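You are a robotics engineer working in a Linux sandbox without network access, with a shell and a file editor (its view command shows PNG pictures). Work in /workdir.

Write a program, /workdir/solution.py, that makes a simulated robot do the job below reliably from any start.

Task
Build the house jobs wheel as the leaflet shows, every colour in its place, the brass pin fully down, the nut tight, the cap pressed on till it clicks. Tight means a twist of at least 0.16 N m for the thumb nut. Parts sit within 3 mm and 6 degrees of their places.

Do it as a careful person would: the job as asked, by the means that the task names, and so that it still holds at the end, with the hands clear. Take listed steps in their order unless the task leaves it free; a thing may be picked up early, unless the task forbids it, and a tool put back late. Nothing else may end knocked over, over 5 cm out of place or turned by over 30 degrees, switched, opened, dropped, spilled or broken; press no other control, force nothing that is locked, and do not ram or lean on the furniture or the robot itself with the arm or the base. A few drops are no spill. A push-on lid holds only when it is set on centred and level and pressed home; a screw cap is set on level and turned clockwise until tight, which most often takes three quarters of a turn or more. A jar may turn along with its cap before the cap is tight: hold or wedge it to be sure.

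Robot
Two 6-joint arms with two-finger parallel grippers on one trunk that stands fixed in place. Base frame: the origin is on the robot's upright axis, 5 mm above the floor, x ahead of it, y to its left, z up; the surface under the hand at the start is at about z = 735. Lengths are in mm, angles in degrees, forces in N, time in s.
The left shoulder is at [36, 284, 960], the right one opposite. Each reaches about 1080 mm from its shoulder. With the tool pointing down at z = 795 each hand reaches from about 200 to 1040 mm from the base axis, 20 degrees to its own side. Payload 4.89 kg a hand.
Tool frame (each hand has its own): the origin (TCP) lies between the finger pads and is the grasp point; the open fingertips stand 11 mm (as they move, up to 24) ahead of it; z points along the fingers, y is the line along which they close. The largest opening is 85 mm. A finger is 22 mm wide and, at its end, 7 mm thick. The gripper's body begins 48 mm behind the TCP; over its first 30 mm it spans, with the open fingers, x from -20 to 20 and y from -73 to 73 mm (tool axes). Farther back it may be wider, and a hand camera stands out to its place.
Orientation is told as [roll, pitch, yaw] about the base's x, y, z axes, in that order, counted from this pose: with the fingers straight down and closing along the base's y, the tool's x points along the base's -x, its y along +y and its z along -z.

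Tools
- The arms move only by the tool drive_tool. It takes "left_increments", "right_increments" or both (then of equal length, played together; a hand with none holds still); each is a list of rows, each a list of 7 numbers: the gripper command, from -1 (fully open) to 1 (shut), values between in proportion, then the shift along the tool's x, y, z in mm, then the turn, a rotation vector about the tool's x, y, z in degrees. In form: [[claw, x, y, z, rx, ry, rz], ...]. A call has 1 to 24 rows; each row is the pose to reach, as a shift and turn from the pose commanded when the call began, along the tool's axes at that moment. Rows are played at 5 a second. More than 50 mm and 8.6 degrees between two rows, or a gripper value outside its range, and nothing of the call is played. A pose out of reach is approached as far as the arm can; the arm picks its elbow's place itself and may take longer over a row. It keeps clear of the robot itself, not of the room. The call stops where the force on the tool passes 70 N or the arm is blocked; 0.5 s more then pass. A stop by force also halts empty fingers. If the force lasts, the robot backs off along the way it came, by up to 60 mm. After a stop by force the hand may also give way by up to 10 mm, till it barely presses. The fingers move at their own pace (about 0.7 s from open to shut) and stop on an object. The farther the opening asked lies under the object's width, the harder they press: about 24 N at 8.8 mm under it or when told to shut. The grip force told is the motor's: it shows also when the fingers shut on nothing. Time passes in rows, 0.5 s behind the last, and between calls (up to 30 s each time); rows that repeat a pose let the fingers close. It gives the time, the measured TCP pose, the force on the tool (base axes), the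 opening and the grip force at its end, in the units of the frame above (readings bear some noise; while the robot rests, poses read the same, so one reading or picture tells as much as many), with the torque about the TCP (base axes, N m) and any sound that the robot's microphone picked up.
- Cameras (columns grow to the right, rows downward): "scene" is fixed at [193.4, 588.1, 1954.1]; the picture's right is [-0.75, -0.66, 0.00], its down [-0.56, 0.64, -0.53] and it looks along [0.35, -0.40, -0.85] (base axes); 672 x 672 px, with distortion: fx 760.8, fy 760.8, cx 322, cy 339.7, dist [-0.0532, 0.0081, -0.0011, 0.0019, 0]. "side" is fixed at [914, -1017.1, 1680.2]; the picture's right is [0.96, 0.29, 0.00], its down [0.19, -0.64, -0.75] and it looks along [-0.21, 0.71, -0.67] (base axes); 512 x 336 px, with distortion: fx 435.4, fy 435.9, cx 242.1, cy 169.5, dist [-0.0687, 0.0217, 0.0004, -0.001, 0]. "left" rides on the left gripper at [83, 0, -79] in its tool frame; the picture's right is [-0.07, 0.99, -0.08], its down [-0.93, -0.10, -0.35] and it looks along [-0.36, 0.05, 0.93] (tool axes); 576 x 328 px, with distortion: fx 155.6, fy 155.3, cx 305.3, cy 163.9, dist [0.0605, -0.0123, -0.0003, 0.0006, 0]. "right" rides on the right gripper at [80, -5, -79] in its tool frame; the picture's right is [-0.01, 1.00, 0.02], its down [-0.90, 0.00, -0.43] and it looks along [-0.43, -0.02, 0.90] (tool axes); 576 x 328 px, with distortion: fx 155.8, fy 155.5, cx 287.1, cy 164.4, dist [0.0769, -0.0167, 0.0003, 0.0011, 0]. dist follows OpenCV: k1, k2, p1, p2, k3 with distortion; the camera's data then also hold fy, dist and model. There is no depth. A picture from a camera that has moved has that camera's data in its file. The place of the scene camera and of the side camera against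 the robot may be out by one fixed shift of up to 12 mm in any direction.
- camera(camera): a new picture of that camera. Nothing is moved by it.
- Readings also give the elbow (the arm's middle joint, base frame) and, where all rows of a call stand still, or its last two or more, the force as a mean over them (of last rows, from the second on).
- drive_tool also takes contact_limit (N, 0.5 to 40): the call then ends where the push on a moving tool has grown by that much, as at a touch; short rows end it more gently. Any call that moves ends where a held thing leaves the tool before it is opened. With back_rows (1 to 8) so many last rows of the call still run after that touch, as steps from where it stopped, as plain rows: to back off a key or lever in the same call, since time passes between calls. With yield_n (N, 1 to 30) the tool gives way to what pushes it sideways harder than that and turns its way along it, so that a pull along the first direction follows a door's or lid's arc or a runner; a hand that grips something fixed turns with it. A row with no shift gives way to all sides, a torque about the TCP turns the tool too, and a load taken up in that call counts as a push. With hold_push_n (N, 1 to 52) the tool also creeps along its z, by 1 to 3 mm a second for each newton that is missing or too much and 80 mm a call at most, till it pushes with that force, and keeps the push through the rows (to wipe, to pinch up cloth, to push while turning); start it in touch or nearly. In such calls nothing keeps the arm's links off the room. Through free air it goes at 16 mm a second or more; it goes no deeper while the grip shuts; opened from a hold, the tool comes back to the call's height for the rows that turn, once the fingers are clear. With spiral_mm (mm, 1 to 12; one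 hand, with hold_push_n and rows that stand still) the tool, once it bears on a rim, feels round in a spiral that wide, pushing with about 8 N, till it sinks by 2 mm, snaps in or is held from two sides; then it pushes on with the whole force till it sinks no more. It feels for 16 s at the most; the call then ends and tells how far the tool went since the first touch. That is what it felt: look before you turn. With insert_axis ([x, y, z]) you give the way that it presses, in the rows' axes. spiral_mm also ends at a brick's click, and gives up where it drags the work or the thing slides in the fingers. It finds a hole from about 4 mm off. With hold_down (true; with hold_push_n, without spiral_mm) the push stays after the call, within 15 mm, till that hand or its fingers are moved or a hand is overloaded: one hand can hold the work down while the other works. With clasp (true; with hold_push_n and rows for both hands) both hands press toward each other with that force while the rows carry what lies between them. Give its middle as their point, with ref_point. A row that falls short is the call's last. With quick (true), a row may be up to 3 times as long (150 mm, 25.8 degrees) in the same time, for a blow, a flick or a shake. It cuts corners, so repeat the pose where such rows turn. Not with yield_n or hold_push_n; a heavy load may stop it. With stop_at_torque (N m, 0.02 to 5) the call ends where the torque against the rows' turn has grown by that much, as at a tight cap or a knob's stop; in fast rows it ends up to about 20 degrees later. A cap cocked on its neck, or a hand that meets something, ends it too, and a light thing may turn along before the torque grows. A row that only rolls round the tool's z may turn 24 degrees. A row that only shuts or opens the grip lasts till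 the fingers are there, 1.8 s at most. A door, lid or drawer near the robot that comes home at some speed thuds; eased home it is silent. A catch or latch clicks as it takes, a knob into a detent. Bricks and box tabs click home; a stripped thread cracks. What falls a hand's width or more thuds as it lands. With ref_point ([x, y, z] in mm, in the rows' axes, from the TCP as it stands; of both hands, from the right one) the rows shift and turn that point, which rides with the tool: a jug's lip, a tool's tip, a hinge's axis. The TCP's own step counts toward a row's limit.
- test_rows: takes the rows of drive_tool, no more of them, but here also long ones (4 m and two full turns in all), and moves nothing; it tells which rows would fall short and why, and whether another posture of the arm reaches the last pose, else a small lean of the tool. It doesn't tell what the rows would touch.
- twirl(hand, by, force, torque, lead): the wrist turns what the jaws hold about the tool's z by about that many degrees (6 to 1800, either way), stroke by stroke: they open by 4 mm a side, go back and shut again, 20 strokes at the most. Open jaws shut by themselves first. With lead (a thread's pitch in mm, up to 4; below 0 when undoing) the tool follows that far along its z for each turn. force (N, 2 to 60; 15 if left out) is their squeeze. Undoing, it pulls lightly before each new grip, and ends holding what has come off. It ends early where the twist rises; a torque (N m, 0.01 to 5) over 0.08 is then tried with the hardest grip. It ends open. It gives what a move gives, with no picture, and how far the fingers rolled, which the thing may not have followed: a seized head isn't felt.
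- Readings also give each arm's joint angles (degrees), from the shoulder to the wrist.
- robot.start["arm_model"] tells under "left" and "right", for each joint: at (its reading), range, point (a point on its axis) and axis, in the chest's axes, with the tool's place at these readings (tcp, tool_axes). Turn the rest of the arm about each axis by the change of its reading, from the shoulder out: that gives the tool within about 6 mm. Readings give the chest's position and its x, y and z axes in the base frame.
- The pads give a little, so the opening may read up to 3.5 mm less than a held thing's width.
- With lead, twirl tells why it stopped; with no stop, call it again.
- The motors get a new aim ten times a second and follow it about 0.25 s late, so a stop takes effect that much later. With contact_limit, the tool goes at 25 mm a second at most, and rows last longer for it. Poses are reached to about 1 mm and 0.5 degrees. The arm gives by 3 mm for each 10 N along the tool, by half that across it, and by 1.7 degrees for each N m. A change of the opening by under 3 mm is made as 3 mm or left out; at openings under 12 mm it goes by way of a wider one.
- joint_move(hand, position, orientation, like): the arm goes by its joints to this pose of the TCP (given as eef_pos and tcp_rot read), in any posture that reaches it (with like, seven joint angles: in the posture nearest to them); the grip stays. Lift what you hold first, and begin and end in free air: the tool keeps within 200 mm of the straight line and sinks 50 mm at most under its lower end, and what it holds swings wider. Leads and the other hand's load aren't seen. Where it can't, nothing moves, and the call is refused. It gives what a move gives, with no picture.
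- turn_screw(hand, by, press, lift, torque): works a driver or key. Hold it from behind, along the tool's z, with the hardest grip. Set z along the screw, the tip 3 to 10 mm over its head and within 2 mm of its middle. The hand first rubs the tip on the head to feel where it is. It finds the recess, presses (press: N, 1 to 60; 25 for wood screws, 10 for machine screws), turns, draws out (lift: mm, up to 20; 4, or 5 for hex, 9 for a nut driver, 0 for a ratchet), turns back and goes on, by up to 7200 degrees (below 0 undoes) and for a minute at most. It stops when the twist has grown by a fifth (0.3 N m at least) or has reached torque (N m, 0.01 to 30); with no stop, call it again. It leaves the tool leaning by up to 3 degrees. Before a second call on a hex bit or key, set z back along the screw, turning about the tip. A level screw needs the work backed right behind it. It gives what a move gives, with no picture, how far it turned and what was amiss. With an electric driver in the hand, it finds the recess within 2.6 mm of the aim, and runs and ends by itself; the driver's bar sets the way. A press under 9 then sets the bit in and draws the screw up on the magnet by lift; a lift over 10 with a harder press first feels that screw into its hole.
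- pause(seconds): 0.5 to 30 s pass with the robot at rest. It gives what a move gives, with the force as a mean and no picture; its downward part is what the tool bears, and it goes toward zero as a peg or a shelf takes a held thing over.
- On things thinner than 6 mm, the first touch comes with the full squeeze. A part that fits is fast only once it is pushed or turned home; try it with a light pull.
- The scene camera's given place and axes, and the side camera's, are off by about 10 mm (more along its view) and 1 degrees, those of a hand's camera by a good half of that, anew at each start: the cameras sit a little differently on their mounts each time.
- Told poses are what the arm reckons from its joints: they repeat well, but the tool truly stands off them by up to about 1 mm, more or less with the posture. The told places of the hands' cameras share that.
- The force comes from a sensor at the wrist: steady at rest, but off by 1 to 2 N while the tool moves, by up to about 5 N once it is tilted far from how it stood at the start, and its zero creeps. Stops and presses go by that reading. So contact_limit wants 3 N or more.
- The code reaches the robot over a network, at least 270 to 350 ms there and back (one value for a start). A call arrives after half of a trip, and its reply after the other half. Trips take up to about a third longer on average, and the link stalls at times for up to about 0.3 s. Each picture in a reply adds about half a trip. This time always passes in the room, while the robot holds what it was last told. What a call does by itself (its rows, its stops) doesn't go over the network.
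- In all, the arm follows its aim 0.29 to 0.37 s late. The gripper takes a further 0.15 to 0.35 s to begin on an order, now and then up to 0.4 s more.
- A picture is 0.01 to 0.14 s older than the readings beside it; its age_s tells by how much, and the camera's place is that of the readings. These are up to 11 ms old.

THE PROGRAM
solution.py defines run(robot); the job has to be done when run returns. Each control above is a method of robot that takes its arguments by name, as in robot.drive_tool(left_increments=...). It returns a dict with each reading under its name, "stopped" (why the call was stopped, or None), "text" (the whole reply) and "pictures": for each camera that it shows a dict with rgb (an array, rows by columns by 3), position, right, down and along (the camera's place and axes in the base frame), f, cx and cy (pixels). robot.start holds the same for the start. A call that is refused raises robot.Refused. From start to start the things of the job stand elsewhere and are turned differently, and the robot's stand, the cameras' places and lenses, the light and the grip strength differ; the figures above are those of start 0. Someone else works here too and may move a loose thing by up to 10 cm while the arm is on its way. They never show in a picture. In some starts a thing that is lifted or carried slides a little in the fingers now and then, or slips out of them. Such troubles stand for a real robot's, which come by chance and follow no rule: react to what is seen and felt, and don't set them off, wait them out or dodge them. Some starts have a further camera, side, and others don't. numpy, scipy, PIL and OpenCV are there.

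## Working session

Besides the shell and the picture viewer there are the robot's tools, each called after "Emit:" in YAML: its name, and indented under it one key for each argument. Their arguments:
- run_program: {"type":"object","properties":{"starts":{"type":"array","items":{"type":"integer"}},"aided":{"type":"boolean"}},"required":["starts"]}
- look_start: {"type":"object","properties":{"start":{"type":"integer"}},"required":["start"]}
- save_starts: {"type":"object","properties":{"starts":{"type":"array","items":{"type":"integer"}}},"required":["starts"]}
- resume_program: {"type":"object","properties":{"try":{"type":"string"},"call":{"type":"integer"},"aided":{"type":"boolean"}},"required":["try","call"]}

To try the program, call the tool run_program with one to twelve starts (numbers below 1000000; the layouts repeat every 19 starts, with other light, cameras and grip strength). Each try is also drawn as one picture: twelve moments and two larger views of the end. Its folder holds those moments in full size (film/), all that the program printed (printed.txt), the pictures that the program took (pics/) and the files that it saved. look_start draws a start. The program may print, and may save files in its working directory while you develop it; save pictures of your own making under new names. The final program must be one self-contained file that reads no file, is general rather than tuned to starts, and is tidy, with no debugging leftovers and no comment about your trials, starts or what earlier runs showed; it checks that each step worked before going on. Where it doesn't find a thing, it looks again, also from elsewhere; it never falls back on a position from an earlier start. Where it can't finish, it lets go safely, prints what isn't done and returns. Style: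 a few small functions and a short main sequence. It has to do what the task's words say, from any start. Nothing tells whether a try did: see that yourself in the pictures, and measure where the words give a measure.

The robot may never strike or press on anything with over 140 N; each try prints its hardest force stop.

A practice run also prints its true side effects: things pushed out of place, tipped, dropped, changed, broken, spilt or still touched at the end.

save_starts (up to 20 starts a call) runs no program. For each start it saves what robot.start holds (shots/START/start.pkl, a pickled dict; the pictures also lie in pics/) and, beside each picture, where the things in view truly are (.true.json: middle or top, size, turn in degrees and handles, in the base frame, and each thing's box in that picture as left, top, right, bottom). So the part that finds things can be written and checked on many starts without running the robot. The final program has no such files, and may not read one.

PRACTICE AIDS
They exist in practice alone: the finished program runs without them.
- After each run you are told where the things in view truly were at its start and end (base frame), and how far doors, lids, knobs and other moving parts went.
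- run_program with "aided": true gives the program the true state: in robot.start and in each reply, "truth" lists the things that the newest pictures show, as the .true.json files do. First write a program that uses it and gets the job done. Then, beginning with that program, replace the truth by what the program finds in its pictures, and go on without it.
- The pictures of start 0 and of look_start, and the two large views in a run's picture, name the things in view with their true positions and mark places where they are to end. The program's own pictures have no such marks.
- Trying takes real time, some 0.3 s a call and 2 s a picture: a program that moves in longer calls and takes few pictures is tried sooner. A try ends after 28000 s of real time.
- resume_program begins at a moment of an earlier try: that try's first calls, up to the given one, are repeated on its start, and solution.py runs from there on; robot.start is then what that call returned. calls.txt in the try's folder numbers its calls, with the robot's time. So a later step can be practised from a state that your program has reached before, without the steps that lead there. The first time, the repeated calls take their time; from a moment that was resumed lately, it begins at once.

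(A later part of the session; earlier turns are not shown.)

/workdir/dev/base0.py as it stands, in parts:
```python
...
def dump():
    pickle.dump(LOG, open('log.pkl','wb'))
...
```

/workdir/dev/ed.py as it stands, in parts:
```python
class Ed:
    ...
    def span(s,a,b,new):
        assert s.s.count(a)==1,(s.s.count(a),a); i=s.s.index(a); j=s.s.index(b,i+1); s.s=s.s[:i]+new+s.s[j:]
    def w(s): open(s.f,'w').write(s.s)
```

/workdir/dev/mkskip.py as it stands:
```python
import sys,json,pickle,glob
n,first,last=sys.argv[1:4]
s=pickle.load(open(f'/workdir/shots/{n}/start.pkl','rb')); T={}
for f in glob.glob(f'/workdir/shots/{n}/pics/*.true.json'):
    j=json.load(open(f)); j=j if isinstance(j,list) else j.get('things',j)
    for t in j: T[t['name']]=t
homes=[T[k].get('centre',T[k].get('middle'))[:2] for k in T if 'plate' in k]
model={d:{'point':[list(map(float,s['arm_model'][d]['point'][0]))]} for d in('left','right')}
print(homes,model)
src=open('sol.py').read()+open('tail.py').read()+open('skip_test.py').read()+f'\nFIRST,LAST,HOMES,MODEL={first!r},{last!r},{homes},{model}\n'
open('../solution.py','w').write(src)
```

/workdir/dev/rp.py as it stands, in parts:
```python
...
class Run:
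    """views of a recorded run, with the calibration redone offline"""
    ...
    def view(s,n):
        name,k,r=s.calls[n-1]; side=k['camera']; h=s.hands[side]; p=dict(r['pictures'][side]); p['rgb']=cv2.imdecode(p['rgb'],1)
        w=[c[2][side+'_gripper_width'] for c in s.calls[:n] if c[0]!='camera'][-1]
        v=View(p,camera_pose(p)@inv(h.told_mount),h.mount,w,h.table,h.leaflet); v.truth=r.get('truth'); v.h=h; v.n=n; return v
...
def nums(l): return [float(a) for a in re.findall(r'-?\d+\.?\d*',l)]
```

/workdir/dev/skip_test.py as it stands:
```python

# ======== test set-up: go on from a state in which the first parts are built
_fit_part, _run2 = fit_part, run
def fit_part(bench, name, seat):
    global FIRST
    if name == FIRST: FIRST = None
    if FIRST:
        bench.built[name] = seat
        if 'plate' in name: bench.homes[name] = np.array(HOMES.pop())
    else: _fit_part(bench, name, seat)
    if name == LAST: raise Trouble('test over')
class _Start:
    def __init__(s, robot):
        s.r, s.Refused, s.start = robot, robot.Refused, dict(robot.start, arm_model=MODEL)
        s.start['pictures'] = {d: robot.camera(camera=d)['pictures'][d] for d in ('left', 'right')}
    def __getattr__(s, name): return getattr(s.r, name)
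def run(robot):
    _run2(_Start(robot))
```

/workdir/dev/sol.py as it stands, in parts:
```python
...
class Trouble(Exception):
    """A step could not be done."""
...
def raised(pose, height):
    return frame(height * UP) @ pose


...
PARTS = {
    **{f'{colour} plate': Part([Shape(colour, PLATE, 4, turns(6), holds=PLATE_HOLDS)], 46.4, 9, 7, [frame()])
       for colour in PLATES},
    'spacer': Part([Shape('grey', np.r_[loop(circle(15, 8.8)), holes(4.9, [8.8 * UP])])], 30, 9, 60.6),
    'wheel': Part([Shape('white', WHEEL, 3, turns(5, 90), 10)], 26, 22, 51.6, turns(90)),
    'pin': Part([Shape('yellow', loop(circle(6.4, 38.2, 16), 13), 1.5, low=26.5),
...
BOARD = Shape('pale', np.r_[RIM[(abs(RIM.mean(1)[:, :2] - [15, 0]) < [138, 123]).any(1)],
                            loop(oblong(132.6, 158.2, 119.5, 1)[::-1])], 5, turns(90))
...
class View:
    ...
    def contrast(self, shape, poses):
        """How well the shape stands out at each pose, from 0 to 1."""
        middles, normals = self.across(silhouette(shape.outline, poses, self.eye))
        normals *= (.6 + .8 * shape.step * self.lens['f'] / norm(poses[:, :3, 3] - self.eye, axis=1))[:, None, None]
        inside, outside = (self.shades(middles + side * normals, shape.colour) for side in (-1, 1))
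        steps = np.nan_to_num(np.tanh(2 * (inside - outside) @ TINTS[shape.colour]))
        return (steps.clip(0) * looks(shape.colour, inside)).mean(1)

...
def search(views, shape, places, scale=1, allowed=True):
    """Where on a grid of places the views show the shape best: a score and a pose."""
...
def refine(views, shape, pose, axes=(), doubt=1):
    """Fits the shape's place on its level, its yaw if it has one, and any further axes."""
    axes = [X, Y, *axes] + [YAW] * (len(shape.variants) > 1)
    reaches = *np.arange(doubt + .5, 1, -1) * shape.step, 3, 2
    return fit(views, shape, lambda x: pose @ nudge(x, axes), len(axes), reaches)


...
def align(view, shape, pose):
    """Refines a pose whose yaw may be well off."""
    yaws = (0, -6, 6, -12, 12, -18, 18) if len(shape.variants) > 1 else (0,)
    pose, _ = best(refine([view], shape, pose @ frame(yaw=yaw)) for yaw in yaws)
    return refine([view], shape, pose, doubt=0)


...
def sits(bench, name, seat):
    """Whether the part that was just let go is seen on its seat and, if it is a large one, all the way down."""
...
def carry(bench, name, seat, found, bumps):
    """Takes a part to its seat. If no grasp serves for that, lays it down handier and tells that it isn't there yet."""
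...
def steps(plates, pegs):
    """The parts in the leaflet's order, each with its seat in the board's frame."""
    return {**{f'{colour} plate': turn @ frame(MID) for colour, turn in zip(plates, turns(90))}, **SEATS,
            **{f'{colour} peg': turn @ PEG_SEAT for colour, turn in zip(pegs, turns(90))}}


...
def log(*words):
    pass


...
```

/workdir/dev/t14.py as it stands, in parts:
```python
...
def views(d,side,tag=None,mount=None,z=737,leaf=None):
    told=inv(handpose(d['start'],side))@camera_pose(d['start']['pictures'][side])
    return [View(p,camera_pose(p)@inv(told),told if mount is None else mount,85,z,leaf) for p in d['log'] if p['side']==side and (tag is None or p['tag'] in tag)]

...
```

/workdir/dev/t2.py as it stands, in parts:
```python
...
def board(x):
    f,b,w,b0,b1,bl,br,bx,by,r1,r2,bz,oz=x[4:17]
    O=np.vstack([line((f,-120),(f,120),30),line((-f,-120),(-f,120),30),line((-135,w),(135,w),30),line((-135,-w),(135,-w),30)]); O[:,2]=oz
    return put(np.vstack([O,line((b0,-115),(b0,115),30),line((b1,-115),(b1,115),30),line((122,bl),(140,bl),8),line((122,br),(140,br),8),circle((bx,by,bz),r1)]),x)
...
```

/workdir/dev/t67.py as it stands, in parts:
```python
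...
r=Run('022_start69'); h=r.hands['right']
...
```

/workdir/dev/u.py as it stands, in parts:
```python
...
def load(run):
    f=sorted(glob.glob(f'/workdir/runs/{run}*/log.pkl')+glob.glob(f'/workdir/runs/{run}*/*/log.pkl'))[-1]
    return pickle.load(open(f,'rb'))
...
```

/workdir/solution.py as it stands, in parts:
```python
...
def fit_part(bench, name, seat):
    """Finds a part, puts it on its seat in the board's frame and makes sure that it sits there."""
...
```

Emit:
run_program:
  starts: [2013,2014,2015,2016,2017,2018,2019,2020,2021,2022,2023,2024]
  aided: false

```text
start 2013: the program ran to its end; ended at 949 s after 448 calls; force stops 0; side effects: none; picture: runs/030_start2013/film.png
truly, at the start (base frame, mm): jobs board middle [634.0, 95.0, 780.0], turned -101.0 degrees; dishes plate middle [697.0, 340.0, 749.0], turned -87.0 degrees; bins plate middle [421.0, 357.0, 749.0], turned 64.0 degrees; hob plate middle [545.0, 388.0, 749.0], turned 96.0 degrees; alarms plate middle [776.0, 367.0, 749.0], turned 80.0 degrees; spacer middle [741.0, -353.0, 749.0], turned -178.0 degrees; rota wheel middle [713.0, -205.0, 755.0], turned -72.0 degrees; washer middle [620.0, -348.0, 747.0], turned -135.0 degrees; room peg middle [392.0, -113.0, 761.0], turned 69.0 degrees; room peg middle [453.0, -276.0, 761.0], turned -78.0 degrees; room peg middle [595.0, -292.0, 761.0], turned -65.0 degrees; room peg middle [481.0, -166.0, 761.0], turned -43.0 degrees; stop pin middle [393.0, -2.0, 763.0], turned 118.0 degrees; thumb nut middle [622.0, -393.0, 752.0], turned 173.0 degrees; end cap middle [791.0, -274.0, 752.0], turned -134.0 degrees; peg holder middle [540.0, -213.0, 754.0], turned -91.0 degrees
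truly, at the end (base frame, mm): jobs board middle [634.0, 95.0, 780.0], turned -101.0 degrees; dishes plate middle [705.0, 83.0, 762.0], turned -100.0 degrees; bins plate middle [604.0, 14.0, 762.0], turned 170.0 degrees; hob plate middle [536.0, 113.0, 762.0], turned 79.0 degrees; alarms plate middle [637.0, 182.0, 762.0], turned -11.0 degrees; spacer middle [621.0, 98.0, 762.0], turned -143.0 degrees; rota wheel middle [620.0, 98.0, 777.0], turned -10.0 degrees; washer middle [620.0, 98.0, 789.0], turned -55.0 degrees; room peg middle [672.0, 89.0, 779.0], turned 73.0 degrees; room peg middle [612.0, 47.0, 779.0], turned -44.0 degrees; room peg middle [569.0, 107.0, 779.0], turned -30.0 degrees; room peg middle [629.0, 150.0, 779.0], turned -20.0 degrees; stop pin middle [639.0, 70.0, 768.0], turned 38.0 degrees; thumb nut middle [620.0, 98.0, 799.0], turned -100.0 degrees; end cap middle [620.0, 98.0, 813.0], turned -99.0 degrees; peg holder middle [540.0, -213.0, 754.0], turned -91.0 degrees
real 1114 clock 948.8 troubles 1 drops 0 spirals 1 snap 1

start 2014: the program ran to its end; ended at 1073 s after 483 calls; force stops 0; side effects: none; picture: runs/030_start2014/film.png
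truly, at the start (base frame, mm): jobs board middle [678.0, 77.0, 770.0], turned -93.0 degrees; dishes plate middle [443.0, 299.0, 739.0], turned -14.0 degrees; bins plate middle [707.0, 303.0, 739.0], turned 90.0 degrees; hob plate middle [606.0, 319.0, 739.0], turned -57.0 degrees; alarms plate middle [846.0, 365.0, 739.0], turned 82.0 degrees; spacer middle [799.0, -405.0, 739.0], turned -133.0 degrees; rota wheel middle [731.0, -204.0, 745.0], turned -67.0 degrees; washer middle [412.0, -228.0, 737.0], turned -10.0 degrees; room peg middle [738.0, -440.0, 751.0], turned 155.0 degrees; room peg middle [808.0, -320.0, 751.0], turned 13.0 degrees; room peg middle [512.0, -233.0, 751.0], turned -98.0 degrees; room peg middle [472.0, -53.0, 751.0], turned 7.0 degrees; stop pin middle [751.0, -341.0, 753.0], turned -9.0 degrees; thumb nut middle [570.0, -451.0, 741.0], turned -104.0 degrees; end cap middle [917.0, -342.0, 742.0], turned 11.0 degrees; peg holder middle [602.0, -276.0, 743.0], turned -74.0 degrees
truly, at the end (base frame, mm): jobs board middle [678.0, 77.0, 770.0], turned -93.0 degrees; dishes plate middle [750.0, 73.0, 752.0], turned -93.0 degrees; bins plate middle [659.0, -9.0, 752.0], turned 177.0 degrees; hob plate middle [577.0, 82.0, 752.0], turned 87.0 degrees; alarms plate middle [668.0, 163.0, 752.0], turned -3.0 degrees; rota wheel middle [664.0, 78.0, 767.0], turned -3.0 degrees; washer middle [664.0, 78.0, 780.0], turned 4.0 degrees; room peg middle [717.0, 75.0, 769.0], turned -166.0 degrees; room peg middle [661.0, 25.0, 769.0], turned 55.0 degrees; room peg middle [611.0, 81.0, 769.0], turned -71.0 degrees; room peg middle [666.0, 131.0, 769.0], turned 21.0 degrees; stop pin middle [686.0, 52.0, 758.0], turned -44.0 degrees; thumb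 nut middle [664.0, 77.0, 789.0], turned -149.0 degrees; end cap middle [664.0, 77.0, 804.0], turned 40.0 degrees; peg holder middle [602.0, -276.0, 743.0], turned -74.0 degrees
real 1210 clock 1072.5 troubles 1 drops 0 spirals 1 snap 1

start 2015: the program ran to its end; ended at 958 s after 446 calls; force stops 0; side effects: none; picture: runs/030_start2015/film.png
truly, at the start (base frame, mm): jobs board middle [672.0, 25.0, 778.0], turned 79.0 degrees; alarms plate middle [948.0, 396.0, 745.0], turned 66.0 degrees; bins plate middle [845.0, 274.0, 745.0], turned -82.0 degrees; hob plate middle [533.0, 273.0, 745.0], turned -173.0 degrees; dishes plate middle [745.0, 341.0, 745.0], turned -94.0 degrees; spacer middle [917.0, -254.0, 745.0], turned 147.0 degrees; rota wheel middle [786.0, -226.0, 752.0], turned -65.0 degrees; washer middle [593.0, -422.0, 743.0], turned -163.0 degrees; room peg middle [1018.0, -299.0, 758.0], turned -178.0 degrees; room peg middle [906.0, -363.0, 758.0], turned 99.0 degrees; room peg middle [519.0, -352.0, 758.0], turned -174.0 degrees; room peg middle [727.0, -409.0, 758.0], turned 62.0 degrees; stop pin middle [527.0, -206.0, 760.0], turned -43.0 degrees; thumb nut middle [784.0, -433.0, 748.0], turned -110.0 degrees; end cap middle [788.0, -342.0, 748.0], turned -145.0 degrees; peg holder middle [624.0, -269.0, 750.0], turned -97.0 degrees
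truly, at the end (base frame, mm): jobs board middle [672.0, 25.0, 778.0], turned 79.0 degrees; alarms plate middle [595.0, 40.0, 759.0], turned 79.0 degrees; bins plate middle [704.0, 114.0, 759.0], turned -11.0 degrees; hob plate middle [779.0, 6.0, 759.0], turned -101.0 degrees; dishes plate middle [669.0, -69.0, 759.0], turned 170.0 degrees; spacer middle [687.0, 23.0, 759.0], turned 32.0 degrees; rota wheel middle [687.0, 22.0, 775.0], turned -11.0 degrees; washer middle [687.0, 22.0, 789.0], turned 175.0 degrees; room peg middle [1018.0, -299.0, 758.0], turned -178.0 degrees; room peg middle [906.0, -363.0, 758.0], turned 99.0 degrees; room peg middle [519.0, -352.0, 758.0], turned -174.0 degrees; room peg middle [727.0, -409.0, 758.0], turned 62.0 degrees; stop pin middle [667.0, 52.0, 766.0], turned -98.0 degrees; thumb nut middle [784.0, -433.0, 748.0], turned -110.0 degrees; end cap middle [788.0, -342.0, 748.0], turned -145.0 degrees; peg holder middle [624.0, -269.0, 750.0], turned -97.0 degrees
Not done: washer, nut, cap, blue peg, green peg, yellow peg, red peg (the washer was not found).
real 870 clock 957.5 troubles 2 drops 2 spirals 0 snap 0

start 2016: the program ran to its end; ended at 1032 s after 495 calls; force stops 0; side effects: none; picture: runs/030_start2016/film.png
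truly, at the start (base frame, mm): jobs board middle [685.0, -27.0, 779.0], turned -77.0 degrees; dishes plate middle [734.0, 252.0, 747.0], turned -84.0 degrees; bins plate middle [622.0, 220.0, 747.0], turned -92.0 degrees; hob plate middle [838.0, 328.0, 747.0], turned -97.0 degrees; alarms plate middle [449.0, 109.0, 747.0], turned -167.0 degrees; spacer middle [899.0, -393.0, 747.0], turned -82.0 degrees; rota wheel middle [773.0, -302.0, 753.0], turned -80.0 degrees; washer middle [682.0, -474.0, 745.0], turned -169.0 degrees; room peg middle [417.0, -285.0, 759.0], turned 11.0 degrees; room peg middle [415.0, -97.0, 759.0], turned 173.0 degrees; room peg middle [811.0, -411.0, 759.0], turned 17.0 degrees; room peg middle [768.0, -464.0, 759.0], turned 161.0 degrees; stop pin middle [645.0, -368.0, 761.0], turned -29.0 degrees; thumb nut middle [450.0, -153.0, 750.0], turned 129.0 degrees; end cap middle [634.0, -278.0, 750.0], turned -48.0 degrees; peg holder middle [529.0, -354.0, 751.0], turned -89.0 degrees
truly, at the end (base frame, mm): jobs board middle [685.0, -25.0, 779.0], turned -77.0 degrees; dishes plate middle [757.0, -9.0, 761.0], turned -77.0 degrees; bins plate middle [690.0, -115.0, 761.0], turned -167.0 degrees; hob plate middle [584.0, -48.0, 761.0], turned 103.0 degrees; alarms plate middle [651.0, 58.0, 761.0], turned 13.0 degrees; spacer middle [671.0, -28.0, 761.0], turned -51.0 degrees; rota wheel middle [671.0, -28.0, 776.0], turned -78.0 degrees; washer middle [671.0, -28.0, 789.0], turned -131.0 degrees; room peg middle [724.0, -16.0, 778.0], turned 38.0 degrees; room peg middle [682.0, -81.0, 778.0], turned -162.0 degrees; room peg middle [618.0, -39.0, 778.0], turned 59.0 degrees; room peg middle [660.0, 26.0, 778.0], turned -125.0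 degrees; stop pin middle [700.0, -48.0, 767.0], turned -35.0 degrees; thumb nut middle [671.0, -28.0, 799.0], turned 102.0 degrees; end cap middle [671.0, -28.0, 814.0], turned -35.0 degrees; peg holder middle [529.0, -354.0, 751.0], turned -89.0 degrees
real 1205 clock 1031.7 troubles 1 drops 1 spirals 2 snap 1

start 2017: the program ran to its end; ended at 990 s after 446 calls; force stops 0; side effects: none; picture: runs/030_start2017/film.png
truly, at the start (base frame, mm): jobs board middle [690.0, 123.0, 767.0], turned -74.0 degrees; alarms plate middle [835.0, 411.0, 735.0], turned -97.0 degrees; bins plate middle [632.0, 398.0, 735.0], turned 77.0 degrees; hob plate middle [743.0, 392.0, 735.0], turned 93.0 degrees; dishes plate middle [481.0, 497.0, 735.0], turned -178.0 degrees; spacer middle [514.0, -135.0, 735.0], turned -180.0 degrees; rota wheel middle [790.0, -108.0, 741.0], turned -78.0 degrees; washer middle [911.0, -335.0, 733.0], turned 25.0 degrees; room peg middle [783.0, -270.0, 747.0], turned 171.0 degrees; room peg middle [552.0, -340.0, 747.0], turned 45.0 degrees; room peg middle [662.0, -67.0, 747.0], turned -106.0 degrees; room peg middle [835.0, -275.0, 747.0], turned -66.0 degrees; stop pin middle [949.0, -161.0, 749.0], turned 3.0 degrees; thumb nut middle [668.0, -380.0, 737.0], turned -15.0 degrees; end cap middle [1034.0, -201.0, 738.0], turned 43.0 degrees; peg holder middle [619.0, -211.0, 739.0], turned -82.0 degrees
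truly, at the end (base frame, mm): jobs board middle [691.0, 123.0, 767.0], turned -74.0 degrees; alarms plate middle [764.0, 143.0, 748.0], turned -74.0 degrees; bins plate middle [701.0, 31.0, 748.0], turned -164.0 degrees; hob plate middle [589.0, 94.0, 748.0], turned 106.0 degrees; dishes plate middle [652.0, 206.0, 748.0], turned 16.0 degrees; spacer middle [677.0, 119.0, 748.0], turned -147.0 degrees; rota wheel middle [677.0, 118.0, 764.0], turned -74.0 degrees; washer middle [677.0, 118.0, 777.0], turned 56.0 degrees; room peg middle [729.0, 134.0, 766.0], turned -159.0 degrees; room peg middle [692.0, 66.0, 766.0], turned 104.0 degrees; room peg middle [624.0, 103.0, 766.0], turned -90.0 degrees; room peg middle [661.0, 172.0, 766.0], turned -4.0 degrees; stop pin middle [708.0, 101.0, 755.0], turned -73.0 degrees; thumb nut middle [677.0, 119.0, 787.0], turned -56.0 degrees; end cap middle [677.0, 119.0, 802.0], turned 73.0 degrees; peg holder middle [619.0, -211.0, 739.0], turned -82.0 degrees
real 1167 clock 989.5 troubles 0 drops 0 spirals 0 snap 1

start 2018: the program ran to its end; ended at 944 s after 428 calls; force stops 0; side effects: none; picture: runs/030_start2018/film.png
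truly, at the start (base frame, mm): jobs board middle [663.0, 57.0, 784.0], turned -104.0 degrees; alarms plate middle [752.0, 381.0, 752.0], turned 81.0 degrees; bins plate middle [906.0, 368.0, 752.0], turned 10.0 degrees; hob plate middle [504.0, 311.0, 752.0], turned -91.0 degrees; dishes plate middle [632.0, 353.0, 752.0], turned 75.0 degrees; spacer middle [748.0, -476.0, 752.0], turned 109.0 degrees; rota wheel middle [703.0, -197.0, 758.0], turned -95.0 degrees; washer middle [639.0, -303.0, 750.0], turned -176.0 degrees; room peg middle [452.0, -40.0, 764.0], turned 44.0 degrees; room peg middle [853.0, -355.0, 764.0], turned -174.0 degrees; room peg middle [432.0, -296.0, 764.0], turned 21.0 degrees; room peg middle [781.0, -318.0, 764.0], turned 106.0 degrees; stop pin middle [902.0, -330.0, 766.0], turned -127.0 degrees; thumb nut middle [989.0, -246.0, 755.0], turned -1.0 degrees; end cap middle [715.0, -318.0, 755.0], turned 125.0 degrees; peg holder middle [532.0, -222.0, 757.0], turned -102.0 degrees
truly, at the end (base frame, mm): jobs board middle [664.0, 56.0, 784.0], turned -104.0 degrees; alarms plate middle [736.0, 39.0, 766.0], turned -103.0 degrees; bins plate middle [629.0, -25.0, 766.0], turned 166.0 degrees; hob plate middle [565.0, 80.0, 766.0], turned 76.0 degrees; dishes plate middle [670.0, 145.0, 766.0], turned -14.0 degrees; spacer middle [650.0, 60.0, 766.0], turned 156.0 degrees; rota wheel middle [650.0, 60.0, 781.0], turned -104.0 degrees; washer middle [650.0, 60.0, 794.0], turned -145.0 degrees; room peg middle [702.0, 48.0, 783.0], turned 44.0 degrees; room peg middle [638.0, 8.0, 783.0], turned -143.0 degrees; room peg middle [598.0, 73.0, 783.0], turned 53.0 degrees; room peg middle [663.0, 112.0, 783.0], turned 139.0 degrees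; stop pin middle [668.0, 30.0, 772.0], turned -178.0 degrees; thumb nut middle [650.0, 60.0, 803.0], turned -103.0 degrees; end cap middle [650.0, 60.0, 818.0], turned 158.0 degrees; peg holder middle [532.0, -222.0, 757.0], turned -102.0 degrees
real 1099 clock 944.0 troubles 0 drops 0 spirals 0 snap 1

start 2019: the program ran to its end; ended at 957 s after 451 calls; force stops 0; side effects: none; picture: runs/030_start2019/film.png
truly, at the start (base frame, mm): jobs board middle [655.0, 72.0, 772.0], turned -95.0 degrees; alarms plate middle [881.0, 325.0, 737.0], turned 6.0 degrees; bins plate middle [425.0, 413.0, 737.0], turned 53.0 degrees; hob plate middle [608.0, 355.0, 737.0], turned -86.0 degrees; dishes plate middle [693.0, 332.0, 737.0], turned -101.0 degrees; spacer middle [437.0, -363.0, 737.0], turned -22.0 degrees; rota wheel middle [739.0, -193.0, 744.0], turned -81.0 degrees; washer middle [690.0, -411.0, 735.0], turned 50.0 degrees; room peg middle [412.0, -184.0, 750.0], turned -46.0 degrees; room peg middle [726.0, -361.0, 750.0], turned -30.0 degrees; room peg middle [501.0, -296.0, 750.0], turned -102.0 degrees; room peg middle [608.0, -181.0, 750.0], turned 170.0 degrees; stop pin middle [530.0, -225.0, 752.0], turned -91.0 degrees; thumb nut middle [658.0, -309.0, 740.0], turned 75.0 degrees; end cap middle [935.0, -218.0, 740.0], turned 28.0 degrees; peg holder middle [562.0, -235.0, 742.0], turned -91.0 degrees
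truly, at the end (base frame, mm): jobs board middle [576.0, 75.0, 772.0], turned -91.0 degrees; alarms plate middle [658.0, 75.0, 752.0], turned -91.0 degrees; bins plate middle [558.0, -23.0, 752.0], turned 179.0 degrees; hob plate middle [462.0, 76.0, 752.0], turned 89.0 degrees; dishes plate middle [561.0, 172.0, 752.0], turned -1.0 degrees; spacer middle [561.0, 75.0, 752.0], turned 23.0 degrees; rota wheel middle [560.0, 75.0, 768.0], turned -90.0 degrees; washer middle [560.0, 75.0, 783.0], turned 96.0 degrees; room peg middle [620.0, 75.0, 771.0], turned -32.0 degrees; room peg middle [560.0, 16.0, 771.0], turned 14.0 degrees; room peg middle [501.0, 75.0, 771.0], turned -57.0 degrees; room peg middle [561.0, 135.0, 771.0], turned -142.0 degrees; stop pin middle [587.0, 48.0, 759.0], turned -163.0 degrees; thumb nut middle [560.0, 75.0, 793.0], turned -120.0 degrees; end cap middle [560.0, 75.0, 810.0], turned -33.0 degrees; peg holder middle [562.0, -235.0, 742.0], turned -91.0 degrees
real 1135 clock 957.3 troubles 0 drops 0 spirals 0 snap 1

start 2020: the program ran to its end; ended at 976 s after 442 calls; force stops 0; side effects: none; picture: runs/030_start2020/film.png
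truly, at the start (base frame, mm): jobs board middle [657.0, -5.0, 773.0], turned -103.0 degrees; alarms plate middle [906.0, 279.0, 743.0], turned 135.0 degrees; bins plate middle [456.0, 271.0, 743.0], turned -73.0 degrees; hob plate middle [707.0, 281.0, 743.0], turned 103.0 degrees; dishes plate middle [547.0, 290.0, 743.0], turned 115.0 degrees; spacer middle [366.0, -208.0, 743.0], turned -41.0 degrees; rota wheel middle [754.0, -312.0, 749.0], turned 178.0 degrees; washer middle [462.0, -335.0, 741.0], turned 173.0 degrees; room peg middle [510.0, -217.0, 754.0], turned 144.0 degrees; room peg middle [654.0, -455.0, 754.0], turned -176.0 degrees; room peg middle [907.0, -318.0, 754.0], turned -174.0 degrees; room peg middle [449.0, 123.0, 754.0], turned 32.0 degrees; stop pin middle [614.0, -198.0, 756.0], turned 92.0 degrees; thumb nut middle [894.0, -429.0, 745.0], turned 101.0 degrees; end cap middle [414.0, -275.0, 745.0], turned 27.0 degrees; peg holder middle [599.0, -355.0, 747.0], turned -109.0 degrees
truly, at the end (base frame, mm): jobs board middle [657.0, -4.0, 773.0], turned -103.0 degrees; alarms plate middle [727.0, -21.0, 756.0], turned -103.0 degrees; bins plate middle [625.0, -86.0, 756.0], turned 168.0 degrees; hob plate middle [559.0, 18.0, 756.0], turned 77.0 degrees; dishes plate middle [662.0, 83.0, 756.0], turned -13.0 degrees; spacer middle [644.0, -1.0, 756.0], turned -21.0 degrees; rota wheel middle [644.0, -1.0, 770.0], turned 167.0 degrees; washer middle [644.0, -1.0, 783.0], turned -156.0 degrees; room peg middle [695.0, -13.0, 772.0], turned 146.0 degrees; room peg middle [632.0, -52.0, 773.0], turned -134.0 degrees; room peg middle [593.0, 11.0, 773.0], turned -141.0 degrees; room peg middle [656.0, 51.0, 772.0], turned 21.0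 degrees; stop pin middle [662.0, -30.0, 762.0], turned 31.0 degrees; thumb nut middle [643.0, -1.0, 792.0], turned 104.0 degrees; end cap middle [643.0, -1.0, 807.0], turned 58.0 degrees; peg holder middle [599.0, -355.0, 747.0], turned -109.0 degrees
real 1114 clock 976.0 troubles 0 drops 0 spirals 0 snap 1

start 2021: the program ran to its end; ended at 1165 s after 561 calls; force stops 0; side effects: none; picture: runs/030_start2021/film.png
truly, at the start (base frame, mm): jobs board middle [657.0, -115.0, 780.0], turned -95.0 degrees; dishes plate middle [810.0, 200.0, 745.0], turned 77.0 degrees; bins plate middle [479.0, 142.0, 745.0], turned -109.0 degrees; hob plate middle [592.0, 176.0, 745.0], turned 79.0 degrees; alarms plate middle [703.0, 129.0, 745.0], turned -101.0 degrees; spacer middle [929.0, -450.0, 745.0], turned -146.0 degrees; rota wheel middle [709.0, -361.0, 752.0], turned -88.0 degrees; washer middle [302.0, -208.0, 743.0], turned 123.0 degrees; room peg middle [420.0, -190.0, 758.0], turned -86.0 degrees; room peg middle [582.0, -387.0, 758.0], turned 77.0 degrees; room peg middle [485.0, -448.0, 758.0], turned -75.0 degrees; room peg middle [332.0, -353.0, 758.0], turned -105.0 degrees; stop pin middle [590.0, -624.0, 760.0], turned 134.0 degrees; thumb nut middle [370.0, -461.0, 748.0], turned -102.0 degrees; end cap middle [726.0, -514.0, 748.0], turned 43.0 degrees; peg holder middle [546.0, -406.0, 750.0], turned -81.0 degrees
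truly, at the end (base frame, mm): jobs board middle [658.0, -115.0, 780.0], turned -95.0 degrees; dishes plate middle [739.0, -123.0, 760.0], turned -95.0 degrees; bins plate middle [633.0, -212.0, 760.0], turned 175.0 degrees; hob plate middle [544.0, -105.0, 760.0], turned 85.0 degrees; alarms plate middle [650.0, -17.0, 760.0], turned -5.0 degrees; spacer middle [642.0, -113.0, 760.0], turned 167.0 degrees; rota wheel middle [642.0, -113.0, 776.0], turned -95.0 degrees; washer middle [642.0, -114.0, 791.0], turned 120.0 degrees; room peg middle [702.0, -119.0, 779.0], turned -94.0 degrees; room peg middle [637.0, -172.0, 779.0], turned 101.0 degrees; room peg middle [583.0, -107.0, 779.0], turned -34.0 degrees; room peg middle [648.0, -54.0, 779.0], turned -49.0 degrees; stop pin middle [666.0, -143.0, 767.0], turned 129.0 degrees; thumb nut middle [642.0, -114.0, 802.0], turned -177.0 degrees; end cap middle [642.0, -114.0, 818.0], turned 68.0 degrees; peg holder middle [546.0, -406.0, 750.0], turned -81.0 degrees
real 1199 clock 1164.4 troubles 3 drops 2 spirals 0 snap 1

start 2022: the program ran to its end; ended at 928 s after 432 calls; force stops 0; side effects: none; picture: runs/030_start2022/film.png
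truly, at the start (base frame, mm): jobs board middle [807.0, 54.0, 779.0], turned -90.0 degrees; alarms plate middle [992.0, 337.0, 747.0], turned -91.0 degrees; bins plate middle [899.0, 279.0, 747.0], turned -76.0 degrees; hob plate middle [742.0, 348.0, 747.0], turned -66.0 degrees; dishes plate middle [588.0, 300.0, 747.0], turned 22.0 degrees; spacer middle [1032.0, -382.0, 747.0], turned -100.0 degrees; rota wheel middle [878.0, -231.0, 753.0], turned -83.0 degrees; washer middle [858.0, -435.0, 745.0], turned -50.0 degrees; room peg middle [714.0, -395.0, 759.0], turned -143.0 degrees; room peg middle [656.0, -357.0, 759.0], turned 23.0 degrees; room peg middle [795.0, -128.0, 759.0], turned -90.0 degrees; room peg middle [586.0, 112.0, 759.0], turned -50.0 degrees; stop pin middle [939.0, -378.0, 761.0], turned 176.0 degrees; thumb nut middle [817.0, -348.0, 750.0], turned 113.0 degrees; end cap middle [787.0, -457.0, 750.0], turned -143.0 degrees; peg holder middle [714.0, -241.0, 752.0], turned -90.0 degrees
truly, at the end (base frame, mm): jobs board middle [807.0, 53.0, 779.0], turned -90.0 degrees; alarms plate middle [881.0, 53.0, 761.0], turned -89.0 degrees; bins plate middle [793.0, -36.0, 761.0], turned 180.0 degrees; hob plate middle [705.0, 53.0, 761.0], turned 90.0 degrees; dishes plate middle [792.0, 140.0, 761.0], turned 0.0 degrees; spacer middle [793.0, 53.0, 761.0], turned -69.0 degrees; rota wheel middle [792.0, 53.0, 776.0], turned -90.0 degrees; washer middle [792.0, 53.0, 788.0], turned -4.0 degrees; room peg middle [846.0, 53.0, 777.0], turned -100.0 degrees; room peg middle [792.0, 0.0, 777.0], turned 66.0 degrees; room peg middle [739.0, 53.0, 778.0], turned -77.0 degrees; room peg middle [792.0, 107.0, 777.0], turned -77.0 degrees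; stop pin middle [816.0, 28.0, 767.0], turned 111.0 degrees; thumb nut middle [793.0, 52.0, 798.0], turned 144.0 degrees; end cap middle [793.0, 52.0, 813.0], turned -113.0 degrees
real 1065 clock 928.0 troubles 0 drops 0 spirals 0 snap 1

start 2023: the program ran to its end; ended at 947 s after 438 calls; force stops 0; side effects: none; picture: runs/030_start2023/film.png
truly, at the start (base frame, mm): jobs board middle [646.0, -90.0, 770.0], turned -103.0 degrees; dishes plate middle [391.0, 108.0, 736.0], turned 7.0 degrees; bins plate middle [864.0, 203.0, 736.0], turned -73.0 degrees; hob plate middle [775.0, 156.0, 736.0], turned -106.0 degrees; alarms plate middle [633.0, 189.0, 736.0], turned -101.0 degrees; spacer middle [509.0, -563.0, 736.0], turned 4.0 degrees; rota wheel middle [696.0, -349.0, 743.0], turned -81.0 degrees; washer middle [846.0, -458.0, 734.0], turned 127.0 degrees; room peg middle [823.0, -544.0, 749.0], turned 25.0 degrees; room peg middle [543.0, -548.0, 749.0], turned -108.0 degrees; room peg middle [661.0, -540.0, 749.0], turned 56.0 degrees; room peg middle [451.0, -276.0, 749.0], turned -67.0 degrees; stop pin middle [866.0, -400.0, 751.0], turned 23.0 degrees; thumb nut middle [719.0, -547.0, 739.0], turned -126.0 degrees; end cap middle [691.0, -519.0, 739.0], turned -24.0 degrees; peg holder middle [569.0, -410.0, 741.0], turned -76.0 degrees
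truly, at the end (base frame, mm): jobs board middle [646.0, -90.0, 770.0], turned -103.0 degrees; dishes plate middle [722.0, -107.0, 751.0], turned -103.0 degrees; bins plate middle [611.0, -178.0, 751.0], turned 167.0 degrees; hob plate middle [539.0, -65.0, 751.0], turned 77.0 degrees; alarms plate middle [651.0, 5.0, 751.0], turned -13.0 degrees; spacer middle [631.0, -87.0, 751.0], turned 38.0 degrees; rota wheel middle [631.0, -86.0, 767.0], turned -12.0 degrees; washer middle [631.0, -86.0, 780.0], turned 159.0 degrees; room peg middle [687.0, -98.0, 769.0], turned 57.0 degrees; room peg middle [620.0, -142.0, 769.0], turned -47.0 degrees; room peg middle [576.0, -74.0, 769.0], turned 104.0 degrees; room peg middle [643.0, -30.0, 769.0], turned -33.0 degrees; stop pin middle [651.0, -117.0, 757.0], turned 55.0 degrees; thumb nut middle [631.0, -86.0, 791.0], turned 165.0 degrees; end cap middle [631.0, -86.0, 807.0], turned -6.0 degrees; peg holder middle [569.0, -410.0, 741.0], turned -76.0 degrees
real 1071 clock 946.6 troubles 1 drops 0 spirals 0 snap 1

start 2024: the program ran to its end; ended at 1032 s after 451 calls; force stops 0; side effects: none; picture: runs/030_start2024/film.png
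truly, at the start (base frame, mm): jobs board middle [809.0, 93.0, 774.0], turned -92.0 degrees; alarms plate middle [870.0, 339.0, 740.0], turned -95.0 degrees; bins plate middle [781.0, 335.0, 740.0], turned -80.0 degrees; hob plate middle [605.0, 328.0, 740.0], turned -22.0 degrees; dishes plate middle [956.0, 361.0, 740.0], turned -97.0 degrees; spacer middle [655.0, -230.0, 740.0], turned -179.0 degrees; rota wheel middle [864.0, -221.0, 747.0], turned -76.0 degrees; washer middle [805.0, -450.0, 738.0], turned 154.0 degrees; room peg middle [562.0, -119.0, 753.0], turned -61.0 degrees; room peg middle [613.0, -33.0, 753.0], turned 66.0 degrees; room peg middle [808.0, -397.0, 753.0], turned 47.0 degrees; room peg middle [676.0, -374.0, 753.0], turned 26.0 degrees; stop pin middle [886.0, -357.0, 755.0], turned -71.0 degrees; thumb nut middle [1010.0, -383.0, 743.0], turned 127.0 degrees; end cap middle [957.0, -333.0, 744.0], turned 3.0 degrees; peg holder middle [727.0, -222.0, 758.0], turned -62.0 degrees
truly, at the end (base frame, mm): jobs board middle [809.0, 93.0, 774.0], turned -92.0 degrees; alarms plate middle [887.0, 91.0, 755.0], turned -91.0 degrees; bins plate middle [791.0, -1.0, 755.0], turned 178.0 degrees; hob plate middle [700.0, 97.0, 755.0], turned 88.0 degrees; dishes plate middle [797.0, 187.0, 755.0], turned -2.0 degrees; spacer middle [794.0, 94.0, 755.0], turned -151.0 degrees; rota wheel middle [794.0, 94.0, 771.0], turned -91.0 degrees; washer middle [794.0, 94.0, 784.0], turned -174.0 degrees; room peg middle [852.0, 93.0, 773.0], turned -32.0 degrees; room peg middle [793.0, 37.0, 773.0], turned 79.0 degrees; room peg middle [737.0, 95.0, 773.0], turned 91.0 degrees; room peg middle [795.0, 151.0, 773.0], turned 101.0 degrees; stop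 pin middle [819.0, 67.0, 761.0], turned -109.0 degrees; thumb nut middle [794.0, 94.0, 795.0], turned -162.0 degrees; end cap middle [794.0, 94.0, 811.0], turned 31.0 degrees
real 1243 clock 1032.0 troubles 0 drops 0 spirals 0 snap 1
```

```bash
cd /workdir/dev; sed -n '/===== washer/,$p' ../runs/030_start2015/log.txt | grep -v -e locate -e match | cut -c1-190 | head -40; grep -h ' sits ' ../runs/030*/log.txt | awk '{print $4}' | sort | head -12 | tr '\n' ' '
```

```text
 262   522 ===== washer
 266   531 seek washer 0.91 [ 594.   -422.    740.17] ([ 593.12 -421.65  740.17] 0)
 266   531 plan 1.68 1.46 (30.00 -0.00 180.00)
 273   547 board 1.00 [ 0.25 -0.29 -0.02]
 274   550     > r [686.5, 23.2, 853.3] F [0.0, -0.4, 0.5] Tz 0.01 w 0.00 stopped in row 5: the held thing left the tool
 276   553 TROUBLE stopped in row 5 (right hand): the held thing left the tool; the commanded pose is now the measured one
 276   553 ===== washer
 309   610 seek washer 0.50 [274.    38.   740.39] None
 313   624 seek washer 0.37 [932.    42.   740.39] ([942.56 137.36 740.39] 1)
 317   632 seek washer 0.37 [942.56 137.36 740.39] None
 321   645 seek washer 0.37 [932.    42.   740.39] ([939.93   3.97 740.39] 1)
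 325   652 seek washer 0.37 [939.93   3.97 740.39] None
 329   664 seek washer 0.37 [932.    42.   740.39] None
 333   677 seek washer 0.36 [712.43  26.86 771.68] None
 337   691 seek washer 0.35 [930.   -82.   740.17] None
 370   752 seek washer 0.41 [1010.5  -299.5   740.17] None
 374   764 seek washer 0.38 [930.   -54.   740.39] None
 378   778 seek washer 0.36 [750.78 105.23 762.73] None
 382   790 seek washer 0.36 [932.    68.   740.39] None
 386   802 seek washer 0.35 [710.43  46.86 762.53] None
 390   817 seek washer 0.35 [ 912.   -364.    740.17] None
 423   878 seek washer 0.50 [302.5    9.5  740.39] None
 427   891 seek washer 0.39 [706.43  20.86 771.68] None
 431   905 seek washer 0.34 [934.   134.   740.39] None
 436   924 seek washer 0.34 [ 928.   -160.    740.39] None
 440   938 seek washer 0.33 [932.    48.   740.39] None
 444   950 seek washer 0.33 [930.   -18.   740.39] None
0.62 0.68 0.72 0.72 0.72 0.74 0.75 0.75 0.75 0.77 0.77 0.78 
```

```bash
cd /workdir/dev; cat > t84.py <<'E'
from rp import *
import os,sys,collections
# does the seat check tell a part that is there from one that isn't?
R=collections.defaultdict(list)
for d in sorted(sum((glob.glob('/workdir/runs/'+g) for g in sys.argv[2:]),[])):
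    d=os.path.basename(d); r=Run(d)
    o=[re.search(r'\((.*)\)',l).group(1).split() for l in r.log if ' drawing ' in l][-2:]; S=steps(*o); names=list(S); B=collections.defaultdict(list)
    for l in r.log:
        if '=====' in l: name=l.split('===== ')[1]
        if ' board ' in l and nums(l)[2]>.8: B[name].append(int(nums(l)[0]))
    for i,name in enumerate(names):
        for there,ns in((0,B[names[i-1]][-1:] if i else []),(1,B[names[i+1]][:1] if i+1<len(names) else B[name][-1:])):
            for n in ns:
                v=r.view(n); board,sh=refine([v],BOARD,v.h.board)
                if sh<.8: continue
                shape=PARTS[name].shapes[0]; seat=raised(S[name],0 if there else shape.rest)
                pose,share=align(v,shape,board@seat); err=norm((inv(board@seat)@pose)[:2,3])
                R[name.split()[-1],there].append((share,err,v.contrast(shape,pose[None])[0],d,n))
pickle.dump(R,open(sys.argv[1],'wb'))
E
export OMP_NUM_THREADS=1; (timeout 570 python t84.py /tmp/r1 '030*' '025*' &  timeout 570 python t84.py /tmp/r2 '023*' '022*'; wait); python - <<'E'
import pickle,numpy as np
a,b=(pickle.load(open(f,'rb')) for f in('/tmp/r1','/tmp/r2'))
for k in sorted(a):
    L=a[k]+b[k]; x=np.array([l[:3] for l in L]); ok=(x[:,0]>.45)&(x[:,1]<3)
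    print(k,len(x),'pass',ok.sum(),'share',np.percentile(x[:,0],[0,5,50,95,100]).round(2),'contrast',np.percentile(x[:,2],[0,5,50,95,100]).round(2), 'c of passed',x[ok,2].min(initial=9).round(2),x[ok,2].max(initial=0).round(2))
E
```

```text
('cap', 0) 37 pass 0 share [0.12 0.12 0.25 0.38 0.38] contrast [0.   0.06 0.16 0.24 0.31] c of passed 9.0 0.0
('cap', 1) 35 pass 10 share [0.19 0.25 0.5  0.81 0.88] contrast [0.   0.   0.36 0.88 0.91] c of passed 0.01 0.87
('nut', 0) 38 pass 0 share [0.19 0.19 0.25 0.32 0.44] contrast [0. 0. 0. 0. 0.] c of passed 9.0 0.0
('nut', 1) 36 pass 18 share [0.17 0.25 0.5  0.66 0.72] contrast [0.   0.   0.67 0.88 0.92] c of passed 0.36 0.92
('peg', 0) 140 pass 0 share [0.   0.   0.   0.27 0.45] contrast [0.   0.   0.   0.12 0.16] c of passed 9.0 0.0
('peg', 1) 137 pass 114 share [0. 0. 1. 1. 1.] contrast [0.   0.   0.83 0.96 0.98] c of passed 0.12 0.98
('pin', 0) 38 pass 0 share [0.   0.   0.29 0.5  0.5 ] contrast [0.   0.   0.   0.01 0.06] c of passed 9.0 0.0
('pin', 1) 38 pass 33 share [0. 0. 1. 1. 1.] contrast [0.   0.   0.94 0.99 0.99] c of passed 0.44 0.99
('plate', 0) 114 pass 0 share [0.11 0.15 0.21 0.39 0.51] contrast [0.   0.   0.   0.07 0.11] c of passed 9.0 0.0
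('plate', 1) 87 pass 73 share [0.07 0.22 0.82 0.95 0.98] contrast [0.   0.01 0.9  1.   1.  ] c of passed 0.44 1.0
('spacer', 0) 38 pass 2 share [0.25 0.28 0.36 0.47 0.53] contrast [0.   0.   0.   0.   0.03] c of passed 0.0 0.0
('spacer', 1) 8 pass 0 share [0.16 0.16 0.22 0.48 0.53] contrast [0.1  0.1  0.23 0.59 0.61] c of passed 9.0 0.0
('washer', 0) 38 pass 6 share [0.17 0.21 0.47 0.62 0.67] contrast [0.   0.   0.   0.08 0.22] c of passed 0.0 0.22
('washer', 1) 37 pass 31 share [0.25 0.36 0.88 0.97 1.  ] contrast [0.   0.   0.78 0.92 0.94] c of passed 0.0 0.94
('wheel', 0) 38 pass 0 share [0.2  0.24 0.34 0.48 0.5 ] contrast [0.   0.   0.   0.02 0.03] c of passed 9.0 0.0
('wheel', 1) 38 pass 38 share [0.81 0.86 0.96 0.99 1.  ] contrast [0.69 0.71 0.83 0.95 0.97] c of passed 0.69 0.97
```

```bash
cd /workdir/dev; cat > t85.py <<'E'
from rp import *
import os,sys,collections
R=collections.defaultdict(list)
for d in sorted(sum((glob.glob('/workdir/runs/'+g) for g in sys.argv[2:]),[])):
    d=os.path.basename(d); r=Run(d)
    o=[re.search(r'\((.*)\)',l).group(1).split() for l in r.log if ' drawing ' in l][-2:]; S=steps(*o); names=list(S); B=[]
    for i,l in enumerate(r.log):
        if '=====' in l: name=l.split('===== ')[1]; done=False
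        if ' board ' in l: n=int(nums(l)[0])
        if ' sits ' in l or (' stroke ' in l and not done): B.append((name,n)); done=True
    B.append(('cap',n))
    for name,n in B:
        v=r.view(n); board,sh=refine([v],BOARD,v.h.board)
        if sh<.8: continue
        shape=PARTS[name].shapes[0]; seat=raised(S[name],shape.rest*(name!='cap'))
        pose,share=align(v,shape,board@seat); err=norm((inv(board@seat)@pose)[:2,3])
        R[name.split()[-1]].append((share,err,v.contrast(shape,pose[None])[0],v.contrast(shape,(board@seat)[None])[0],d,n))
pickle.dump(R,open(sys.argv[1],'wb'))
E
export OMP_NUM_THREADS=1; (timeout 570 python t85.py /tmp/r1 '030*' '025*' '018*' '019*' &  timeout 570 python t85.py /tmp/r2 '023*' '022*' '021*' '016*' '015*'; wait); python - <<'E'
import pickle,numpy as np
a,b=(pickle.load(open(f,'rb')) for f in('/tmp/r1','/tmp/r2'))
for k in sorted(a):
    L=a[k]+b[k]; x=np.array([l[:4] for l in L])
    print(k,len(x),'share',np.percentile(x[:,0],[0,5,50]).round(2),'err',np.percentile(x[:,1],[50,95,100]).round(1),'contrast',np.percentile(x[:,2],[0,5,50]).round(2),np.percentile(x[:,3],[0,5,50]).round(2),[(round(l[2],2),*l[4:]) for l in sorted(L,key=lambda l:l[2])[:4]])
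E
```

```text
cap 34 share [0.   0.23 0.69] err [1.6 5.4 6.6] contrast [0.  0.  0.7] [0.   0.   0.63] [(np.float64(0.0), '018_start46', 519), (np.float64(0.0), '018_start56', 297), (np.float64(0.0), '019_start57', 432), (np.float64(0.0), '019_start58', 424)]
nut 17 share [0.34 0.57 0.84] err [1.  3.3 3.6] contrast [0.11 0.12 0.71] [0.   0.08 0.75] [(np.float64(0.11), '030_start2013', 274), (np.float64(0.13), '025_start120', 259), (np.float64(0.18), '030_start2022', 261), (np.float64(0.31), '025_start118', 305)]
plate 135 share [0.69 0.77 0.89] err [0.9 1.5 1.9] contrast [0.41 0.49 0.81] [0.44 0.51 0.82] [(np.float64(0.41), '025_start120', 132), (np.float64(0.41), '019_start55', 134), (np.float64(0.43), '019_start59', 135), (np.float64(0.47), '030_start2019', 151)]
spacer 30 share [0.59 0.66 0.78] err [0.6 1.  1.3] contrast [0.03 0.23 0.72] [0.   0.24 0.71] [(np.float64(0.03), '019_start65', 182), (np.float64(0.19), '030_start2024', 181), (np.float64(0.29), '025_start118', 179), (np.float64(0.35), '030_start2019', 194)]
washer 29 share [0.75 0.82 0.92] err [0.8 1.2 1.5] contrast [0.71 0.77 0.87] [0.67 0.75 0.87] [(np.float64(0.71), '019_start60', 243), (np.float64(0.75), '025_start119', 246), (np.float64(0.79), '025_start117', 286), (np.float64(0.79), '019_start55', 245)]
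wheel 30 share [0.89 0.93 1.  ] err [0.4 0.9 1. ] contrast [0.7  0.8  0.94] [0.43 0.47 0.93] [(np.float64(0.7), '030_start2015', 239), (np.float64(0.8), '030_start2019', 215), (np.float64(0.8), '030_start2020', 197), (np.float64(0.83), '019_start58', 216)]Traceback (most recent call last):
  File "/workdir/dev/t85.py", line 6, in <module>
    o=[re.search(r'\((.*)\)',l).group(1).split() for l in r.log if ' drawing ' in l][-2:]; S=steps(*o); names=list(S); B=[]
                                                                                             ~~~~~^^^^
TypeError: steps() missing 2 required positional arguments: 'plates' and 'pegs'
```

```bash
cd /workdir/dev; python - <<'E'
from ed import Ed
e=Ed()
e.r('''def sits(bench, name, seat):
    """Whether the part that was just let go is seen on its seat and, if it is a large one, all the way down."""''','''def sits(bench, name, seat, contrast=0):
    """Whether a part is seen on its seat with at least this contrast and, if it is a large one, all the way down."""''')
e.r('''    return share > .45 and norm(error[:2, 3]) < 3 and''','''    seen = share > .45 and views[1].contrast(shape, pose[None])[0] >= contrast
    log('seen', seen, views[1].contrast(shape, pose[None])[0])
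    return seen and norm(error[:2, 3]) < 3 and''')
e.span('''        try:
            placed = carry(''','''    raise Trouble(f'the {name} could not be fitted')''','''XXXX''')
e.w()
E
grep -n -B8 -A6 XXXX sol.py; cat ed.py fin.py
```

```text
1045-
1046-
1047-def fit_part(bench, name, seat):
1048-    """Finds a part, puts it on its seat in the board's frame and makes sure that it sits there."""
1049-    finish, bumps, tried = tighten if name == 'nut' else press if PARTS[name].force else sits, [], []
1050-    for _ in range(10):
1051-        log('=====', name)
1052-        found = find_part(bench, name, tried)
1053:XXXX    raise Trouble(f'the {name} could not be fitted')
1054-
1055-
1056-def steps(plates, pegs):
1057-    """The parts in the leaflet's order, each with its seat in the board's frame."""
1058-    return {**{f'{colour} plate': turn @ frame(MID) for colour, turn in zip(plates, turns(90))}, **SEATS,
1059-            **{f'{colour} peg': turn @ PEG_SEAT for colour, turn in zip(pegs, turns(90))}}
class Ed:
    def __init__(s,f='/workdir/dev/sol.py'): s.f=f; s.s=open(f).read()
    def r(s,a,b):
        assert s.s.count(a)==1,(s.s.count(a),a); s.s=s.s.replace(a,b)
    def span(s,a,b,new):
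        assert s.s.count(a)==1,(s.s.count(a),a); i=s.s.index(a); j=s.s.index(b,i+1); s.s=s.s[:i]+new+s.s[j:]
    def w(s): open(s.f,'w').write(s.s)
import re,ast
s=open('/workdir/dev/sol.py').read()
s=s[:s.index('\n\ndef log(*words)')]
s=''.join(l for l in s.splitlines(True) if not re.match(r'\s*(log|check)\(',l))
t=ast.parse(s); open('/workdir/solution.py','w').write(s)
print(len(s.splitlines()),'lines')
for i,l in enumerate(s.splitlines(),1):
    if len(l)>120: print(i,len(l),l)
loads={n.id for n in ast.walk(t) if isinstance(n,ast.Name) and isinstance(n.ctx,ast.Load)}|{n.attr for n in ast.walk(t) if isinstance(n,ast.Attribute) and isinstance(n.ctx,ast.Load)}
for f in ast.walk(t):
    if isinstance(f,ast.FunctionDef):
        if f.name not in loads and f.name not in('run','__init__'): print('unused function',f.name)
        L={n.id for n in ast.walk(f) if isinstance(n,ast.Name) and isinstance(n.ctx,ast.Load)}
        S={n.id for n in ast.walk(f) if isinstance(n,ast.Name) and isinstance(n.ctx,ast.Store)}|{a.arg for a in f.args.args}
        if S-L-{'_'}: print('unused in',f.name,S-L-{'_'})
for n in t.body:
    if isinstance(n,ast.Assign):
        for m in ast.walk(n.targets[0]):
            if isinstance(m,ast.Name) and m.id not in loads: print('unused',m.id)
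```

```bash
cd /workdir/dev; python - <<'E'
from ed import Ed
e=Ed()
e.r("""    finish, bumps, tried = tighten if name == 'nut' else press if PARTS[name].force else sits, [], []
""","""    part, bumps, tried = PARTS[name], [], []
    finish = tighten if name == 'nut' else press if part.force else sits
""")
e.r("XXXX","""        with suppress(Trouble):
            if carry(bench, name, seat, found, bumps) and finish(bench, name, seat):
                return
        with suppress(Trouble):  # a part that slipped out may have fallen on to its seat
            if sits(bench, name, raised(seat, part.shapes[0].rest), .35) and finish(bench, name, seat):
                return
        bench.hand.views = []
""")
e.r("""            fit_part(bench, name, seat)
""","""            fit_part(bench, name, seat)
            bench.built[name] = seat
""")
e.w()
e=Ed('/workdir/dev/tail.py')
e.r("class _Robot:","Trouble.__init__ = lambda s, text: log('TROUBLE', text)\nclass _Robot:")
e.w()
E
sed -n 272,278p ../runs/030_start2015/calls.txt; python mkskip.py 1 washer cap; cat >> ../solution.py <<'E'
_find, _carry = find_part, carry
def find_part(bench, name, tried): return None if name == 'washer' else _find(bench, name, tried)
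def carry(bench, name, *a):
    if name == 'washer': raise Trouble('as before')
    return _carry(bench, name, *a)
E
```

```text
272 547.3 s drive_tool
273 547.7 s camera
274 549.8 s drive_tool
275 551.3 s drive_tool
276 552.9 s drive_tool
277 555.4 s drive_tool
278 555.7 s camera
[[948.0, 396.0], [845.0, 274.0], [533.0, 273.0], [745.0, 341.0]] {'left': {'point': [[60.0, 420.0, 0.0]]}, 'right': {'point': [[60.0, -420.0, 0.0]]}}
```

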